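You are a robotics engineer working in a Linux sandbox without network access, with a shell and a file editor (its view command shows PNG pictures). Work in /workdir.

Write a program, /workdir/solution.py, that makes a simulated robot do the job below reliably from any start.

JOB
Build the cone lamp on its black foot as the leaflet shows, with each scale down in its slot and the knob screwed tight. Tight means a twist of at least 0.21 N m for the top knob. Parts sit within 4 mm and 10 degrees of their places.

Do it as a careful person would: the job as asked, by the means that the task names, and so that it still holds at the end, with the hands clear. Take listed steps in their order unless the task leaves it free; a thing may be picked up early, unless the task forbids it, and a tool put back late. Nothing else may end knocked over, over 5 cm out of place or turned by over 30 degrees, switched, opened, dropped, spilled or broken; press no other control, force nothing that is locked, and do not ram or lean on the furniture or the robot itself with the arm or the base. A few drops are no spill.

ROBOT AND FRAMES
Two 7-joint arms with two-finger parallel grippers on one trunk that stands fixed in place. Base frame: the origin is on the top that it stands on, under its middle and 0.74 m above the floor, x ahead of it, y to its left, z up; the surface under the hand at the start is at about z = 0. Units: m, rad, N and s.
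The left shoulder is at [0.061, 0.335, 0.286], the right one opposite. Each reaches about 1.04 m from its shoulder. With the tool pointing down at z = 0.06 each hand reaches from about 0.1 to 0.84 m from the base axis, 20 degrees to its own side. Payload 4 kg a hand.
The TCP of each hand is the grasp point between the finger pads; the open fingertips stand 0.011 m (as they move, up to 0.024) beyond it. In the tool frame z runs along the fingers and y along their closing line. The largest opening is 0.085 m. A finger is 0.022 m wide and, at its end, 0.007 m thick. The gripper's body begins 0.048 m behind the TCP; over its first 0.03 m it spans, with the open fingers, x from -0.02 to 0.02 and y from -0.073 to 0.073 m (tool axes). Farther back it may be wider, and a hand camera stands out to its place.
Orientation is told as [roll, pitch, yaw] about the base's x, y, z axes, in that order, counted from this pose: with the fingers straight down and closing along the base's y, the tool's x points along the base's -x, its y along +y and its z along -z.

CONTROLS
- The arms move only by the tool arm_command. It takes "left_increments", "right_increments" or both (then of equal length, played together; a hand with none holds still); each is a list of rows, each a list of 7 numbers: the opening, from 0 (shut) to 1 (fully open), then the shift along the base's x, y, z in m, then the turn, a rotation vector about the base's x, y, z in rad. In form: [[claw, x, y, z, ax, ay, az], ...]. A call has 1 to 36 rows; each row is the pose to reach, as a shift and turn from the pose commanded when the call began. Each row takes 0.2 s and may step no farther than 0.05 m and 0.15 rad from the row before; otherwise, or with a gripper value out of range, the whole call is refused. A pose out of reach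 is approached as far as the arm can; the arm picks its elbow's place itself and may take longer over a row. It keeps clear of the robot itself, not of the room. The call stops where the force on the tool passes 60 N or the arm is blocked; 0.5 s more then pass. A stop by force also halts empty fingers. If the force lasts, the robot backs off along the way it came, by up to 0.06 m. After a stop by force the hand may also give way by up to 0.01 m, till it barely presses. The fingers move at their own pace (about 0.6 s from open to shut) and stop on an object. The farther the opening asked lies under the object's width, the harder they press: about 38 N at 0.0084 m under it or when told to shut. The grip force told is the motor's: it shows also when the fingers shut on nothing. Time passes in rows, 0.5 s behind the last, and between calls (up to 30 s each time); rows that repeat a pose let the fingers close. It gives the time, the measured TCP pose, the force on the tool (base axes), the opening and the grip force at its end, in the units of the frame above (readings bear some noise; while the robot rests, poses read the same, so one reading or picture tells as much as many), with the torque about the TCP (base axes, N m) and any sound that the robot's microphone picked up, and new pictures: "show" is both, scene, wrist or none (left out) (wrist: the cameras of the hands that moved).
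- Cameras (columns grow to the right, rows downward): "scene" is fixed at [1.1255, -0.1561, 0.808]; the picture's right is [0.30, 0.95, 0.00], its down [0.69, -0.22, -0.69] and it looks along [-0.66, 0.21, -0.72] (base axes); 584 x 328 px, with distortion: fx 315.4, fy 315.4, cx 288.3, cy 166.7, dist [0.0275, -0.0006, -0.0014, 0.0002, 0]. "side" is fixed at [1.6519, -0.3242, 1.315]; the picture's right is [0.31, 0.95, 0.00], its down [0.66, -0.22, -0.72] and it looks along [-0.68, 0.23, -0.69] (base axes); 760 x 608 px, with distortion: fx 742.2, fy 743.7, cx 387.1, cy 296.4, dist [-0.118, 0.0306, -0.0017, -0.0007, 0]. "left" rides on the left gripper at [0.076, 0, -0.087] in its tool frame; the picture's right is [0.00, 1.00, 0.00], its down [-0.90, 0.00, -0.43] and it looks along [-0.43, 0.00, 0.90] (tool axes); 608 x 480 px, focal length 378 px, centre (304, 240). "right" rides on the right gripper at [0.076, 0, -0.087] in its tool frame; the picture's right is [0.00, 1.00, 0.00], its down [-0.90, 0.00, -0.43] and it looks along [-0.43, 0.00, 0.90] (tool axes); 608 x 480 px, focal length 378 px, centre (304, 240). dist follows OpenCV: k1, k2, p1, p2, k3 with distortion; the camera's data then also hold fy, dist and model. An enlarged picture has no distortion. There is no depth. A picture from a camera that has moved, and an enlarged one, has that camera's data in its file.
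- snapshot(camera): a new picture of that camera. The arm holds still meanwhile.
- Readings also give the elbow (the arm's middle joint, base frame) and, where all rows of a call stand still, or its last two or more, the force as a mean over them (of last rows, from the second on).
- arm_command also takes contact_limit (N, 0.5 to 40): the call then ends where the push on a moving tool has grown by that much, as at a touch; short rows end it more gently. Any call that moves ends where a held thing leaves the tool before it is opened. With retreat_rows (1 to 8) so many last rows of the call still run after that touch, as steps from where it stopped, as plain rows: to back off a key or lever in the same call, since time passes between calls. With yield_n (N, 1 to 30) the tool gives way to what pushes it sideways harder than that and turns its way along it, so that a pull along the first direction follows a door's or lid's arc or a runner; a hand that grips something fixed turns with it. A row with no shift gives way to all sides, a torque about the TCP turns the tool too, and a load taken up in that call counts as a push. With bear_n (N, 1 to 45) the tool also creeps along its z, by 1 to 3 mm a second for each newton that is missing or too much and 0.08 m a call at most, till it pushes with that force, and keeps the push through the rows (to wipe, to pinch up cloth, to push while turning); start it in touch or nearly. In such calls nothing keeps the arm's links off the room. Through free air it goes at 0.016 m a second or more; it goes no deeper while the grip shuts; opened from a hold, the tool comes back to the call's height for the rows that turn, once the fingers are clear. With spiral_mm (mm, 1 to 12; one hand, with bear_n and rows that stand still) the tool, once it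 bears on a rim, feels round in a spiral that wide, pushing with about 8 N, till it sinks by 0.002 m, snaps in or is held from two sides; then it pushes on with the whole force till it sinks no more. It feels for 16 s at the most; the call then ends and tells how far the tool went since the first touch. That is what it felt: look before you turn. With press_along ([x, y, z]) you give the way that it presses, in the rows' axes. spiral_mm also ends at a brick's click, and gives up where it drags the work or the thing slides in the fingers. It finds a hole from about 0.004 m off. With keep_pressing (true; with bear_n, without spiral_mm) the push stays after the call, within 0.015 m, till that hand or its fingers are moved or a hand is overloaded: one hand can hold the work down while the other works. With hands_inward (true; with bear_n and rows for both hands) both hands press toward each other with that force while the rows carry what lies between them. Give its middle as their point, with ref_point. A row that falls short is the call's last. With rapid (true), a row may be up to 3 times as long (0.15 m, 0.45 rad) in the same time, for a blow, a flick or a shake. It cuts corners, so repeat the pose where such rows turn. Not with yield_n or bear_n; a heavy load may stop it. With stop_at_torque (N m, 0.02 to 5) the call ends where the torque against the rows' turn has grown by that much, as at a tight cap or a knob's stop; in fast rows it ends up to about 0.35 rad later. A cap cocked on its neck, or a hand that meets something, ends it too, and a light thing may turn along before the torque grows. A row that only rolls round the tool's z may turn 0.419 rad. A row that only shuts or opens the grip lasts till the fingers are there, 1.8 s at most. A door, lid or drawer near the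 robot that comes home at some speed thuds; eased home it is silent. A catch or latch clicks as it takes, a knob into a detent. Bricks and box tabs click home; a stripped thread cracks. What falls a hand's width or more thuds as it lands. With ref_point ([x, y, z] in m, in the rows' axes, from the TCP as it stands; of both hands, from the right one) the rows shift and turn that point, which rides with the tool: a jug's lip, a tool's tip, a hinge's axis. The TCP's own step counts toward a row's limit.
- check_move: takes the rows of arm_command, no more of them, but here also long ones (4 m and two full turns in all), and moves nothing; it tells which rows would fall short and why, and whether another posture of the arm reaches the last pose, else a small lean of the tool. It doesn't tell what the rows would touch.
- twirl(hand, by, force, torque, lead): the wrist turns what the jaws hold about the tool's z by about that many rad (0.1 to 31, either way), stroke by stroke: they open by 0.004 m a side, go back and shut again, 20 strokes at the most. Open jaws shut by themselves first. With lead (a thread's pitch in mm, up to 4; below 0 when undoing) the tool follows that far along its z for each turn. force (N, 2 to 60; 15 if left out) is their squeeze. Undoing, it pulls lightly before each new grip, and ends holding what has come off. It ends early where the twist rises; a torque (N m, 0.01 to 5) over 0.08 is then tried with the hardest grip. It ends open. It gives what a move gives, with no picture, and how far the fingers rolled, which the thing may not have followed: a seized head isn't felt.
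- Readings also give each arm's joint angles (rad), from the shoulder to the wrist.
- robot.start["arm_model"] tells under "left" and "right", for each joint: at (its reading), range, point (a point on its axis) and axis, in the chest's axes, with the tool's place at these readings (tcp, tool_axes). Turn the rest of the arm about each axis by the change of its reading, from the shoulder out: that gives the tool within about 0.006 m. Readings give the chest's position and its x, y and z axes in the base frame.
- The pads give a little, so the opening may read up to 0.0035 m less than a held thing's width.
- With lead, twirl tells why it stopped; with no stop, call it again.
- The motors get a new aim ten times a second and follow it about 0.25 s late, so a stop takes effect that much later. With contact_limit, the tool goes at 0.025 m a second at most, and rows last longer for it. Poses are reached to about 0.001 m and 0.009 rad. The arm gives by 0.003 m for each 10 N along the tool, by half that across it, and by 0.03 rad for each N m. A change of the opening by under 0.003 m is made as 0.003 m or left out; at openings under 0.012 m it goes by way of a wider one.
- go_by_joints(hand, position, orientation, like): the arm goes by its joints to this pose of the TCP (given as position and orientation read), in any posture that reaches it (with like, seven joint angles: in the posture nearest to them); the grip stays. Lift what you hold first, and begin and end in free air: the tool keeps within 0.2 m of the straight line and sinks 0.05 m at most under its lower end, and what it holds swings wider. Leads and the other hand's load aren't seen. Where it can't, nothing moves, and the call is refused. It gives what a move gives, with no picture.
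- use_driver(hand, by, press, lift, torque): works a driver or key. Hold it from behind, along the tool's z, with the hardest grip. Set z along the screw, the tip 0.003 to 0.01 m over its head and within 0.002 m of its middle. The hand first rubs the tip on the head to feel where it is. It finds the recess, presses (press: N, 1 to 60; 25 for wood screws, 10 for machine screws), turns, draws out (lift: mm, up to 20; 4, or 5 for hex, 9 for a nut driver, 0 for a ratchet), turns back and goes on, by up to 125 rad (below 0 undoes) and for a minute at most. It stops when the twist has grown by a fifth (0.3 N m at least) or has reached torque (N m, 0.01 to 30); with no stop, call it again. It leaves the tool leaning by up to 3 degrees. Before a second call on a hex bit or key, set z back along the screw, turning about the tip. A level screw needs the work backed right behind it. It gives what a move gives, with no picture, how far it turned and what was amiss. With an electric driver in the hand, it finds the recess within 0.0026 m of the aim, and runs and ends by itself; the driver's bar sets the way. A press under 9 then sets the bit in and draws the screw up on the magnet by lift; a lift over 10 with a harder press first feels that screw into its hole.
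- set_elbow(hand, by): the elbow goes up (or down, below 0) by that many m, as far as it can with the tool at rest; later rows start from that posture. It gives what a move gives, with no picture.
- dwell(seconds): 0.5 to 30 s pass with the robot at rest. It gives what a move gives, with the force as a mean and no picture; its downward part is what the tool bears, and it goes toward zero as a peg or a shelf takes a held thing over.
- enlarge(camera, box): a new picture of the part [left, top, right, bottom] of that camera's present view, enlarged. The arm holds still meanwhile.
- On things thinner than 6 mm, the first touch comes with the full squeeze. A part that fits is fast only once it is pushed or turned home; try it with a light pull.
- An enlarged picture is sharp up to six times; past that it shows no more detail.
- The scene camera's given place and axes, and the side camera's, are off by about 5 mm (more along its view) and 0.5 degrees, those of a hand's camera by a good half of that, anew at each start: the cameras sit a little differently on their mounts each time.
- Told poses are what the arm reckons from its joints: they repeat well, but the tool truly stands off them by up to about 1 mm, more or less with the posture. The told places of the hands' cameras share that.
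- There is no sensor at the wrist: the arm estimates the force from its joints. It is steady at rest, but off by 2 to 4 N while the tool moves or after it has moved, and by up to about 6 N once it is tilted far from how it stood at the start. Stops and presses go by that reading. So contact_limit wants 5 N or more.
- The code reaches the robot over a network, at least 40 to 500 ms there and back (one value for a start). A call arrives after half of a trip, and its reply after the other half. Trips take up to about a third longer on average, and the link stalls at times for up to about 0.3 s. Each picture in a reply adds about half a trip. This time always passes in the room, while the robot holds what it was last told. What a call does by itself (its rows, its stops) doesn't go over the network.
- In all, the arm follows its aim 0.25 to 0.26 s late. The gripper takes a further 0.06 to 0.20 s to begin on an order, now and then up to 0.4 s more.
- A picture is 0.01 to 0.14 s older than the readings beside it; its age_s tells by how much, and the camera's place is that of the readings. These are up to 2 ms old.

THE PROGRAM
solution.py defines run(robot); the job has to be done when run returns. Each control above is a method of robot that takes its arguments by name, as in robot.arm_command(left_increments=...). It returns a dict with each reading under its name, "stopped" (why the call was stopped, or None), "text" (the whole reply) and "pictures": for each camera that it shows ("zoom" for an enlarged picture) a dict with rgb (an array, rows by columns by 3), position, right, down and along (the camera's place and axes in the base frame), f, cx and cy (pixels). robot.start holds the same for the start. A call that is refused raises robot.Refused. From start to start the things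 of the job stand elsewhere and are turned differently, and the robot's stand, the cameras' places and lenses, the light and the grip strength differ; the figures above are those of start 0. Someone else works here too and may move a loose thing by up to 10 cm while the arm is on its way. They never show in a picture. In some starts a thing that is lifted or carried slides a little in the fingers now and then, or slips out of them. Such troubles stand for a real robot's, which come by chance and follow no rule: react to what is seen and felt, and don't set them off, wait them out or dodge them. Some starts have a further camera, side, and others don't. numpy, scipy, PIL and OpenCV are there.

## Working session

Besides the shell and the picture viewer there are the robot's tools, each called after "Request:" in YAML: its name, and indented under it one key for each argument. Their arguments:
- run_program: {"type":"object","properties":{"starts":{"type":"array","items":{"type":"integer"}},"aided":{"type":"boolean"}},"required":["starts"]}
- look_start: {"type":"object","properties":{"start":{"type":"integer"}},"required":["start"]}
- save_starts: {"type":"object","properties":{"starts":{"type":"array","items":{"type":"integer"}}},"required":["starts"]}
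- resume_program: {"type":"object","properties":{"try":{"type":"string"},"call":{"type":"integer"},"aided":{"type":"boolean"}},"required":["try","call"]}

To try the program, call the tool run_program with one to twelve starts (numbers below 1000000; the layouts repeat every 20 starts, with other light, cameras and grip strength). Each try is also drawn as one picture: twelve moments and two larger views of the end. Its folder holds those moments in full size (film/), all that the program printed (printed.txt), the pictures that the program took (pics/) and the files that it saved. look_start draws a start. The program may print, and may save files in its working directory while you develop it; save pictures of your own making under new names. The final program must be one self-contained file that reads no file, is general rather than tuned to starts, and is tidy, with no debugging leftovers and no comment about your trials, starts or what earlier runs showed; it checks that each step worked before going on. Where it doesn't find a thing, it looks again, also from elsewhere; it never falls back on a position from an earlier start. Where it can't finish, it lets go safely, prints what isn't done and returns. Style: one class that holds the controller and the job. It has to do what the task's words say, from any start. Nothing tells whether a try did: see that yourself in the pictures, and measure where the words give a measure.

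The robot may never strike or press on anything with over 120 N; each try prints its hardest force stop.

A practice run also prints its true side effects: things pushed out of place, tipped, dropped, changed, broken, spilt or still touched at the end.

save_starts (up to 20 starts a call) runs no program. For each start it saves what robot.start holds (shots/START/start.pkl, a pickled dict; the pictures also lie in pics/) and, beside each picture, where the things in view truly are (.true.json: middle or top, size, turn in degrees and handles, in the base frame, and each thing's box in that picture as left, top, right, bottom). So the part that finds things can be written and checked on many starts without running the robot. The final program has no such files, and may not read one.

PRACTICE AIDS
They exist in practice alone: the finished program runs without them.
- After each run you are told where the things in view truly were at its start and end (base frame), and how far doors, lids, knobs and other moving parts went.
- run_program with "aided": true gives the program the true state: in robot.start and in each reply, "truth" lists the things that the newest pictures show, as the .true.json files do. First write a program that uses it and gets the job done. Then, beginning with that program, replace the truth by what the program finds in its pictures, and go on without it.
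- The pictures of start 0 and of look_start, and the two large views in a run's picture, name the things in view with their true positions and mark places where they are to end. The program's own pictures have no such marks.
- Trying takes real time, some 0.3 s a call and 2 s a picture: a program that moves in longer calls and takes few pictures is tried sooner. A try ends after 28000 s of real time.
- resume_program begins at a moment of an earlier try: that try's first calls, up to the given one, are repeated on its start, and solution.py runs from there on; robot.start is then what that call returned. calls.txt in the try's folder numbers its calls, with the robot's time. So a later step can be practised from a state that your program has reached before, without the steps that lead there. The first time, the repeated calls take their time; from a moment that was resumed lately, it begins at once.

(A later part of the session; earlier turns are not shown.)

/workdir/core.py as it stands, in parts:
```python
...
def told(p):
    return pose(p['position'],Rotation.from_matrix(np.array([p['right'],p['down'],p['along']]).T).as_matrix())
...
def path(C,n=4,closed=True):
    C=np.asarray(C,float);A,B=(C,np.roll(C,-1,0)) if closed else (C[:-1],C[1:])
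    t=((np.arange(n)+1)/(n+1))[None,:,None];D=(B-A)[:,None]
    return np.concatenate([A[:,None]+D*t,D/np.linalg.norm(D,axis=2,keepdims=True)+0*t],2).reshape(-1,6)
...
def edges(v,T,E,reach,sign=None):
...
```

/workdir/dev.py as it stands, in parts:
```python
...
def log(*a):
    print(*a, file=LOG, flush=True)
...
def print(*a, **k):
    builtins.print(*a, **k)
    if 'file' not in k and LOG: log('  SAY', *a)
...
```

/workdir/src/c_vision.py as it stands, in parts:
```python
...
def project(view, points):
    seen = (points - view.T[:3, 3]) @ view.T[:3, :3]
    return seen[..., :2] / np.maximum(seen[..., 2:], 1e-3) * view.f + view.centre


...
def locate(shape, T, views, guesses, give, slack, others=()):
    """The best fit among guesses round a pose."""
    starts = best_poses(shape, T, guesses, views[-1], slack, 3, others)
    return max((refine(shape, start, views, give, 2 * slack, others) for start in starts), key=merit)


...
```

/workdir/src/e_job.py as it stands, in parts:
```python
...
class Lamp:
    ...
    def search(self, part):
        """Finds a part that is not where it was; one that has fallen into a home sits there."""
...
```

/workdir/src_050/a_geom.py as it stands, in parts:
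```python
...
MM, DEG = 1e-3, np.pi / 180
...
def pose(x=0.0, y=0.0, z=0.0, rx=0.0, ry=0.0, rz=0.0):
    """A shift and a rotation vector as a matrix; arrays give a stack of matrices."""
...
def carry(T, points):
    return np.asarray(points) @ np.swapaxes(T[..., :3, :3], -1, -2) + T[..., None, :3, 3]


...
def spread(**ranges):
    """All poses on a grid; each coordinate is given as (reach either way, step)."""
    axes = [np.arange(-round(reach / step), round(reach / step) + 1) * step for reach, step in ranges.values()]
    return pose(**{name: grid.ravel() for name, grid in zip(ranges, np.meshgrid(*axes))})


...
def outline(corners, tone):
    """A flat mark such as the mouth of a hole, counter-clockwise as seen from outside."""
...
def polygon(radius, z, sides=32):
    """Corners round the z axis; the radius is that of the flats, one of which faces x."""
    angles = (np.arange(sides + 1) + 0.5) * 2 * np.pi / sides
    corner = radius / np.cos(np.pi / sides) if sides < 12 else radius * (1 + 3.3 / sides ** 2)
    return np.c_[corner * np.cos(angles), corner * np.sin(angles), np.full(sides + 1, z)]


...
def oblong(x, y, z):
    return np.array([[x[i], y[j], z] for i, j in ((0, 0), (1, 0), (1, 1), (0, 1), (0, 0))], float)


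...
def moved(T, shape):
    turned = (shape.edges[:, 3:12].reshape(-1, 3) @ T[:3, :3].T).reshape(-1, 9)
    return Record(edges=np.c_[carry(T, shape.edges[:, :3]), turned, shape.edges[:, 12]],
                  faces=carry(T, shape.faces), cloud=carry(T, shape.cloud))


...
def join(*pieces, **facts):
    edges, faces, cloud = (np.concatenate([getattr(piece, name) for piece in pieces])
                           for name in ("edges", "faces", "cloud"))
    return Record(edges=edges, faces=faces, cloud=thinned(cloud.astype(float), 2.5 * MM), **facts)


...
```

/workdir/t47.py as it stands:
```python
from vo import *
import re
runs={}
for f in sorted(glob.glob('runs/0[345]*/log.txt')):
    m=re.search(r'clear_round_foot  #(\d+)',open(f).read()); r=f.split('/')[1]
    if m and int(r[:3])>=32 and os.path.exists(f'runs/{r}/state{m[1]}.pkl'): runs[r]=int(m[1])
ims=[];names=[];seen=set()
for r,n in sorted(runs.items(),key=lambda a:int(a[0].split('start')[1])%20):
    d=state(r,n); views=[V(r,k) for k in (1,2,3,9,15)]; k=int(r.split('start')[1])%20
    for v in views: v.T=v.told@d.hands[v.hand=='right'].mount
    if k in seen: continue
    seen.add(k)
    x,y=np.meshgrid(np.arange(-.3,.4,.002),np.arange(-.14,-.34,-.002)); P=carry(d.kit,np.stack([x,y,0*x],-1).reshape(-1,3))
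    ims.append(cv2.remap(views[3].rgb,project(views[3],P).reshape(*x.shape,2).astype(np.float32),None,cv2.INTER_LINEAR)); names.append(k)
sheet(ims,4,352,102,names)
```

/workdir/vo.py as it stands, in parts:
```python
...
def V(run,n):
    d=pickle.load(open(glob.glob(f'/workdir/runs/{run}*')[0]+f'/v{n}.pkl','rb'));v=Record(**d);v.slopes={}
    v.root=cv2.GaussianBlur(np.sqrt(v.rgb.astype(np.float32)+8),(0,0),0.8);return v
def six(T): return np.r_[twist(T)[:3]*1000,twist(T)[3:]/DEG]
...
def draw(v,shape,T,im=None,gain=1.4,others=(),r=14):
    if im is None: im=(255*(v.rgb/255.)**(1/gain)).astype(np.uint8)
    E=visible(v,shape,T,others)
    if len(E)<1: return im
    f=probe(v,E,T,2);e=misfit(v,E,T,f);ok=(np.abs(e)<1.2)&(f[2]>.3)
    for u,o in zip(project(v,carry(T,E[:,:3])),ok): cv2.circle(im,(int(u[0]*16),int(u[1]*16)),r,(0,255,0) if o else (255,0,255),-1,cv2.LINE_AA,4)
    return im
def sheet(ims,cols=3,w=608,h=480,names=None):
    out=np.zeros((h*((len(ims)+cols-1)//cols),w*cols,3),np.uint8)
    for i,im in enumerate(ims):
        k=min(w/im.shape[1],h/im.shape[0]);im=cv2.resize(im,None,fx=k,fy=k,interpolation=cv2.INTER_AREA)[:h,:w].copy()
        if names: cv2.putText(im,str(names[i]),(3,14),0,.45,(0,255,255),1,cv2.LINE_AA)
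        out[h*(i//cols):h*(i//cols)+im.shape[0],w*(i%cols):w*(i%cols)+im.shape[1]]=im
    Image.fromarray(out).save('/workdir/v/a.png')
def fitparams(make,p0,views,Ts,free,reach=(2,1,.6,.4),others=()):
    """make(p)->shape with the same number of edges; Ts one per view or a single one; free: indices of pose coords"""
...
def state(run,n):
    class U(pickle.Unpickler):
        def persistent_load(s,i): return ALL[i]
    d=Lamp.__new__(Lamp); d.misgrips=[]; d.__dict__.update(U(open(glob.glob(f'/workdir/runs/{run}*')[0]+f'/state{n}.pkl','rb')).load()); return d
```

View /workdir/v/a.png

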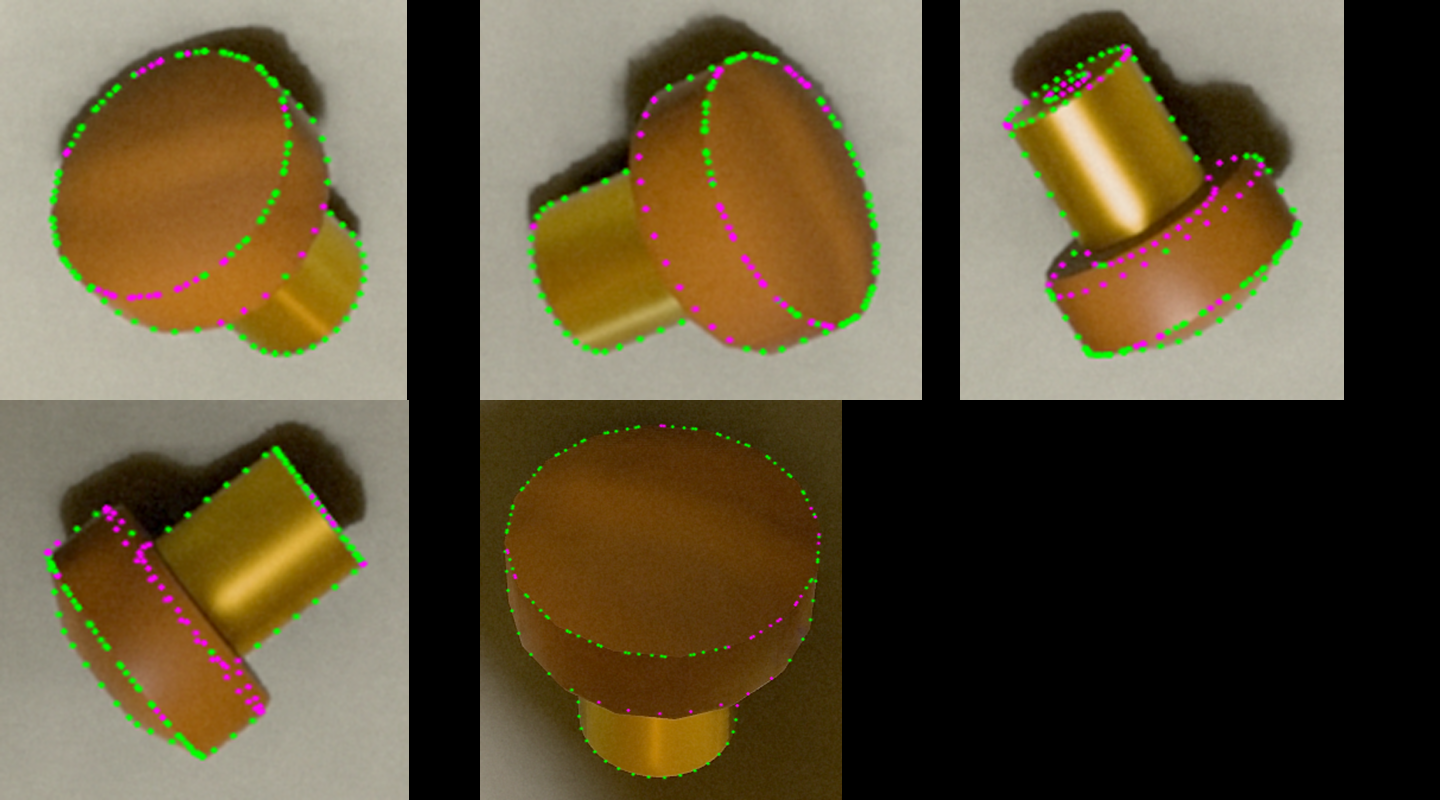

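```bash
cd /workdir && sed -i "s/if m and int(r\[:3\])>=32 and/if m and int(m[1])>50 and int(r[:3])>=32 and/" t47.py && python t47.py
```

```text
Traceback (most recent call last):
  File "/workdir/t47.py", line 9, in <module>
    d=state(r,n); views=[V(r,k) for k in (1,2,3,9,15)]; k=int(r.split('start')[1])%20
                         ~^^^^^
  File "/workdir/vo.py", line 10, in V
    d=pickle.load(open(glob.glob(f'/workdir/runs/{run}*')[0]+f'/v{n}.pkl','rb'));v=Record(**d);v.slopes={}
                  ~~~~^^^^^^^^^^^^^^^^^^^^^^^^^^^^^^^^^^^^^^^^^^^^^^^^^^^^^^^^^
FileNotFoundError: [Errno 2] No such file or directory: '/workdir/runs/033_start37/v1.pkl'
```

View /workdir/v/a.png

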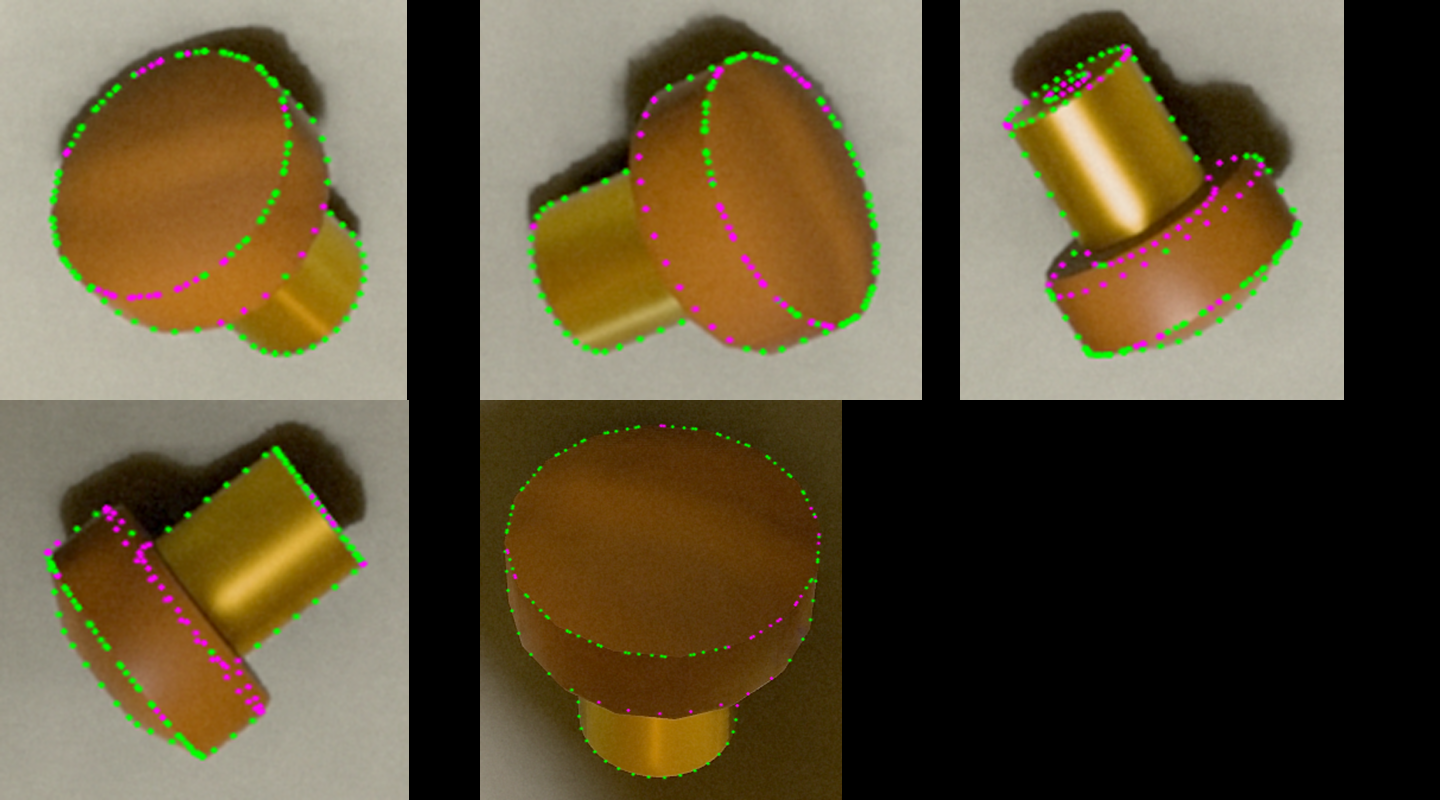

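```bash
cd /workdir; sed -i "s/if m and int(m\[1\])>50 and/if m and open(f).read(6)=='survey' and os.path.exists(f'runs\/{r}\/v15.pkl') and/" t47.py && python t47.py && echo ok
```

```text
ok
```

View /workdir/v/a.png

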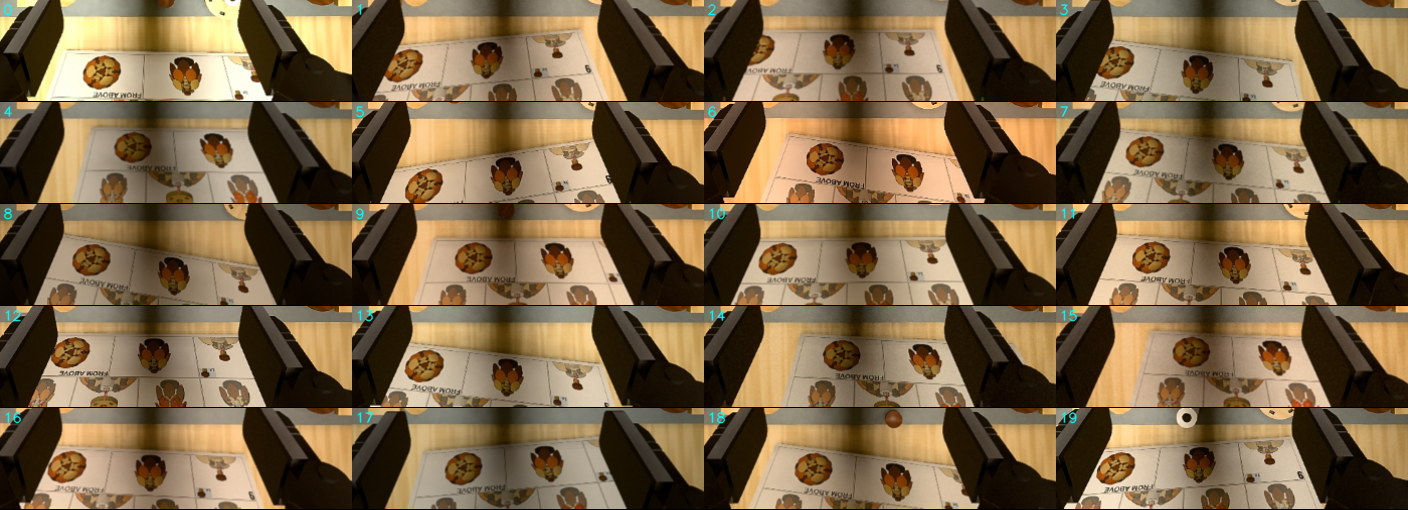

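```bash
cd /workdir && cat > t48.py <<'E'
from vo import *
import re
runs={}
for f in sorted(glob.glob('runs/0[345]*/log.txt')):
    m=re.search(r'clear_round_foot  #(\d+)',open(f).read()); r=f.split('/')[1]
    if m and open(f).read(6)=='survey' and os.path.exists(f'runs/{r}/v15.pkl') and int(r[:3])>=32 and os.path.exists(f'runs/{r}/state{m[1]}.pkl'): runs[r]=int(m[1])
def make(p):
    w,h,cx,cs,r,ln=p
    a=outline(oblong((-210,210),(0,297),0),0); a.edges=a.edges[::3].copy(); a.edges[:,0]*=w/210; a.edges[:,1]*=h/297
    b=outline(polygon(33,0),1); b.edges[:,:2]=b.edges[:,:2]*r/33+np.array([cx,cs])*MM
    return join(moved(pose(rx=(90+ln)*DEG),join(a,b)),name='leaflet')
P=eval(sys.argv[1]); ims=[]
for r,n in sorted(runs.items(),key=lambda a:int(a[0].split('start')[1])%20)[::int(sys.argv[2])]:
    d=state(r,n); views=[V(r,k) for k in (1,2,3,15,9)]; k=int(r.split('start')[1])%20
    for v in views: v.T=v.told@d.hands[v.hand=='right'].mount
    T=d.kit@pose(.04,-.225); S=make(P)
    f=locate(S,T,views,T@spread(x=(.09,4*MM),y=(.05,4*MM),rz=(.25,.02)),(.01,.01,.002,.01,1e-4,.05),4*MM)
    print(k,r,six(inv(d.kit)@f.T).round(),round(f.share,2),f.count,end=' ')
    if len(sys.argv)>3: print(fitparams(make,P,views,f.T,[0,1,5],reach=(8,5,3,2))[0],end='')
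    print(); ims+=[draw(v,S,f.T) for v in views[-2:]]
sheet(ims[:6],3,450,355)
E
python t48.py "[210,297,-120,63,33,15]" 7 fit
```

```text
0 032_start40 [ -26. -241.    1.    0.   -0.   -9.] 0.22 536 [ 202.46  295.69 -124.08   53.85   31.95   16.47]
2 032_start42 [ -11. -180.    1.    0.   -0.  -10.] 0.13 745 [ 204.91  296.6  -124.25   59.66   37.85   14.37]
4 037_start64 [ -16. -179.    1.   -0.    0.  -11.] 0.16 721 [ 219.95  297.27 -124.62   47.46   33.55   20.98]
7 037_start67 [  -3. -187.    2.   -0.    0.  -14.] 0.15 704 [ 209.32  296.11 -122.87   47.67   39.13   13.36]
9 051_start149 [  -2. -178.    3.    0.   -0.  -10.] 0.16 745 [ 214.59  295.4  -119.12   59.26   35.12   14.7 ]
11 051_start151 [ -23. -209.    6.   -0.    0.   -4.] 0.45 576 [ 200.15  295.49 -130.59   66.24   34.56   12.09]
14 037_start74 [  -2. -179.   -0.    0.   -0.  -11.] 0.17 768 [ 208.92  296.91 -124.59   56.3    36.24   15.89]
18 034_start58 [ -23. -225.    7.    0.   -0.   -7.] 0.38 603 [ 206.59  298.92 -133.9    65.31   44.26   12.58]
```

```bash
cd /workdir && cat > t49.py <<'E'
from vo import *
r='037_start64'; d=state(r,72); ims=[]
for k in (9,15,2,3):
    v=V(r,k); v.T=v.told@d.hands[v.hand=='right'].mount
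    x,s=np.meshgrid(np.arange(-.16,.34,.001),np.arange(-.02,.33,.001)); P=carry(d.kit@pose(0,-.192)@pose(rx=105*DEG),np.stack([x,s,0*x],-1).reshape(-1,3))
    ims.append(cv2.remap((255*(v.rgb/255.)**.6).astype(np.uint8),project(v,P).reshape(*x.shape,2).astype(np.float32),None,cv2.INTER_LINEAR))
sheet(ims,2,500,350)
E
python t49.py && echo ok
```

```text
Traceback (most recent call last):
  File "/workdir/t49.py", line 2, in <module>
    r='037_start64'; d=state(r,72); ims=[]
                       ~~~~~^^^^^^
  File "/workdir/vo.py", line 52, in state
    d=Lamp.__new__(Lamp); d.misgrips=[]; d.__dict__.update(U(open(glob.glob(f'/workdir/runs/{run}*')[0]+f'/state{n}.pkl','rb')).load()); return d
                                                             ~~~~^^^^^^^^^^^^^^^^^^^^^^^^^^^^^^^^^^^^^^^^^^^^^^^^^^^^^^^^^^^^^
FileNotFoundError: [Errno 2] No such file or directory: '/workdir/runs/037_start64/state72.pkl'
```

```bash
cd /workdir && n=$(grep -m1 -oP 'clear_round_foot  #\K\d+' runs/037_start64/log.txt); sed -i "s/state(r,72)/state(r,$n)/" t49.py; python t49.py && echo ok
```

```text
ok
```

View /workdir/v/a.png

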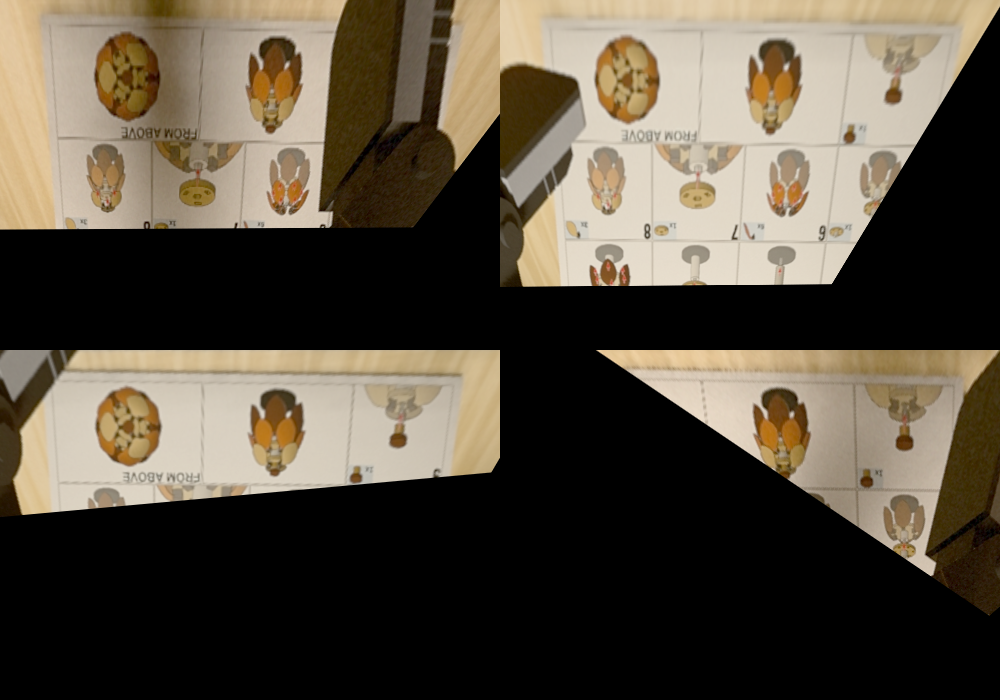

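```bash
cd /workdir && python t48.py "[210,297,-124,48,34,24]" 5 fit
```

```text
0 032_start40 [ -33. -241.    2.    0.   -0.   -1.] 0.39 525 [ 207.41  296.18 -121.99   44.09   35.84   22.43]
1 050_start121 [  -8. -182.   -2.   -0.    0.   -9.] 0.16 747 [ 205.14  297.45 -128.54   52.21   34.86   22.47]
3 034_start43 [  -7. -171.   -2.   -0.    0.   -3.] 0.17 715 [ 215.37  294.5  -115.81   31.24   31.9    29.08]
4 047_start124 [  -0. -183.   -1.    0.   -0.   -9.] 0.19 713 [ 209.74  294.37 -110.29   40.88   40.52   23.12]
7 036_start67 [  28. -179.    1.   -0.   -0.    9.] 0.17 765 [ 215.11  295.84 -117.86   53.16   36.26   19.2 ]
9 034_start49 [ -21. -210.   -1.    0.   -0.   -1.] 0.22 641 [ 209.    296.76 -119.11   44.25   33.65   20.06]
10 037_start70 [ -13. -183.    1.   -0.    0.   -9.] 0.2 706 [ 208.72  296.99 -130.07   43.21   33.46   22.63]
11 051_start151 [ -10. -192.    0.    0.   -0.  -13.] 0.17 690 [ 201.07  296.26 -126.08   44.01   38.99   18.27]
13 047_start133 [  -7. -197.    3.   -1.    0.  -16.] 0.19 758 [ 209.54  297.   -127.6    47.48   36.29   23.25]
16 050_start136 [  -6. -169.    1.    0.   -0.   -3.] 0.18 715 [ 212.52  297.52 -124.7    32.88   34.39   26.72]
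18 051_start158 [ -20. -229.   -2.   -0.    0.   -7.] 0.33 584 [ 204.08  296.57 -124.93   43.     34.8    21.13]
```

```bash
cd /workdir && sed -i "s/outline(polygon(33,0),1)/outline(polygon(33,0)[::-1],1)/" t48.py && python t48.py "[208,297,-124,48,34,22]" 5 fit
```

```text
0 032_start40 [  35. -243.    1.    2.   -0.   -1.] 0.76 669 [ 210.92  298.37 -126.43   46.06   33.78   25.95]
1 050_start121 [  96. -203.    2.   -1.   -0.    5.] 0.39 790 [ 203.78  294.64 -126.35   42.41   30.65   28.83]
3 034_start43 [ -42. -235.    3.    2.   -0.   -6.] 0.78 501 [ 210.21  298.04 -125.68   46.25   33.81   25.63]
4 047_start124 [  91. -192.    4.    3.   -0.   -1.] 0.78 830 [ 210.71  304.   -126.28   45.9    33.3    25.81]
7 036_start67 [  13. -210.    4.    2.   -0.   -5.] 0.78 662 [ 210.59  302.42 -125.96   46.12   33.54   25.62]
9 034_start49 [  69. -208.    4.    3.   -0.   -0.] 0.71 808 [ 210.82  583.37 -126.86   46.04   33.81   25.27]
10 037_start70 [ -16. -206.    3.    3.    0.    0.] 0.76 587 [ 211.35  307.58 -125.43   45.77   33.75   26.39]
11 051_start151 [  22. -214.    4.    3.   -0.   -4.] 0.8 669 [ 210.59  299.05 -125.87   46.22   33.52   25.36]
13 047_start133 [ -17. -231.    3.    2.   -0.   -6.] 0.76 592 [ 211.17  299.17 -125.5    45.85   33.62   26.55]
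16 050_start136 [ -27. -222.    3.    2.   -0.   -2.] 0.68 560 [ 211.83  300.36 -125.4    45.45   33.73   27.61]
18 051_start158 [  50. -235.    6.    2.   -0.   -7.] 0.73 750 [ 210.64  304.61 -125.58   46.     33.05   26.22]
```

```bash
cd /workdir && wc -l src/*.py && cat build.sh
```

```text
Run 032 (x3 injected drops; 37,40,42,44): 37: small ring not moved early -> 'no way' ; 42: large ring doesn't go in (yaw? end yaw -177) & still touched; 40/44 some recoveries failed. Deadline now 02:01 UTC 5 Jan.
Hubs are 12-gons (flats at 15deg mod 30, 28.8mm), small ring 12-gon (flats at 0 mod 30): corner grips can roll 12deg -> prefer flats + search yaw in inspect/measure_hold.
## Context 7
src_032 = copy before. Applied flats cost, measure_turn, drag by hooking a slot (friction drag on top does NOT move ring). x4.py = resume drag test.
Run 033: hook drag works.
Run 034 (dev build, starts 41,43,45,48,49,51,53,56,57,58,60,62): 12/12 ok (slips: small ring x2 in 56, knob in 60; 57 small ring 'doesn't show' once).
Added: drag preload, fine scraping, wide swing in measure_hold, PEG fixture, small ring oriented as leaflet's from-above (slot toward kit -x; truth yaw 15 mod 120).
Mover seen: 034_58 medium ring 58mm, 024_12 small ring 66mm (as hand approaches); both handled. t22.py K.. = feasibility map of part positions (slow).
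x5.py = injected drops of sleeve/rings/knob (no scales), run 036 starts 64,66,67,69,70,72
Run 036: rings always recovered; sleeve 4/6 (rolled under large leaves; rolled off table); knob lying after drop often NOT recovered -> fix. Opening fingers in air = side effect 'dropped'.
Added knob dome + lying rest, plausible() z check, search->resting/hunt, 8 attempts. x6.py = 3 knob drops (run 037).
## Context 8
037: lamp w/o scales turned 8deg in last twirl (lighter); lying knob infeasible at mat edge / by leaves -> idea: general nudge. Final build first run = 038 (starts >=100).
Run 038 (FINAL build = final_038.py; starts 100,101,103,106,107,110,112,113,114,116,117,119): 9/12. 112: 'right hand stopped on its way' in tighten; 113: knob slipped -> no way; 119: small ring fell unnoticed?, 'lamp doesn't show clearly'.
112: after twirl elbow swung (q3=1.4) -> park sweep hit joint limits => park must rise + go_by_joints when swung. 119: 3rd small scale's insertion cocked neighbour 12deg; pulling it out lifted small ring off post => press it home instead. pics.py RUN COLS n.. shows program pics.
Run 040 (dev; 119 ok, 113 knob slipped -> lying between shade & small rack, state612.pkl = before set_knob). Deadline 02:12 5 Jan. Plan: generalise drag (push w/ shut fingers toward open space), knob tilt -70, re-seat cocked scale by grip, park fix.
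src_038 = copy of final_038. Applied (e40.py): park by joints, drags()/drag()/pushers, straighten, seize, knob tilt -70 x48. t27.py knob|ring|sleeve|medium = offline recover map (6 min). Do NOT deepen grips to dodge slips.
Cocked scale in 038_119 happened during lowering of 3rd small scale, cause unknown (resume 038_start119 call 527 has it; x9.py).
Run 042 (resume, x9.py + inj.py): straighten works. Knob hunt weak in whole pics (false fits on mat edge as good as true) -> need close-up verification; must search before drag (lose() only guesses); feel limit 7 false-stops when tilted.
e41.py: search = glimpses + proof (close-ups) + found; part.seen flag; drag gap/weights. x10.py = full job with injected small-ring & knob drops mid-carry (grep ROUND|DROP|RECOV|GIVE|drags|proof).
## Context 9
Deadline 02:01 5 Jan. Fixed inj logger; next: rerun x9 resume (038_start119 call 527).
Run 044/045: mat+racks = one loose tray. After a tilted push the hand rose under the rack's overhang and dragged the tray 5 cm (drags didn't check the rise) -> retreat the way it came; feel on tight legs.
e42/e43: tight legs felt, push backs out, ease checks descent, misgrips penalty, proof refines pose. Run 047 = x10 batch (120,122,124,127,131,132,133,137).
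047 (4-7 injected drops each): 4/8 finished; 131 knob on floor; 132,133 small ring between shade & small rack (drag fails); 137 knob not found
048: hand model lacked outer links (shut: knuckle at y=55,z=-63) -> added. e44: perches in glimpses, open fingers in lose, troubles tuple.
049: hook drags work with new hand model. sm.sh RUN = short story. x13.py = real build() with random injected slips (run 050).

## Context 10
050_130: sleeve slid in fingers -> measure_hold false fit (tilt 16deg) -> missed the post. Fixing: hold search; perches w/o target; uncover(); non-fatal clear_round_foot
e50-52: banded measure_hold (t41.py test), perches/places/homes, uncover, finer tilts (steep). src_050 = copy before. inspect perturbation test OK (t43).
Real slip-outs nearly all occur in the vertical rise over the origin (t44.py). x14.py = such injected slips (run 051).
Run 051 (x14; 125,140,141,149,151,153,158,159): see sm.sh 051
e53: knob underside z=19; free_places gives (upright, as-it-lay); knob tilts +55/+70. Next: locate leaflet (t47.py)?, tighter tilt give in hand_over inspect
  176 src/a_geom.py
  200 src/b_models.py
  282 src/c_vision.py
   73 src/d_arm.py
 1017 src/e_job.py
    5 src/z_run.py
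 1753 total
#!/bin/bash
# build.sh [final | MAINFILE]
cd /workdir
if [ "$1" = final ]; then cat src/[a-z]_*.py > solution.py; else
{ cat src/[a-y]_*.py; echo; echo "STEPS=[n for n in 'survey thread insert_scale move_up set_knob tighten_knob search follow clear_round_foot set_aside drag hand_over review hunt retrieve stow lay_down uncover'.split() if hasattr(Lamp,n)]"; echo "def MAIN(d): d.build()"; cat dev.py; [ -n "$1" ] && cat $1; } > solution.py; fi
python -c "import solution"
```

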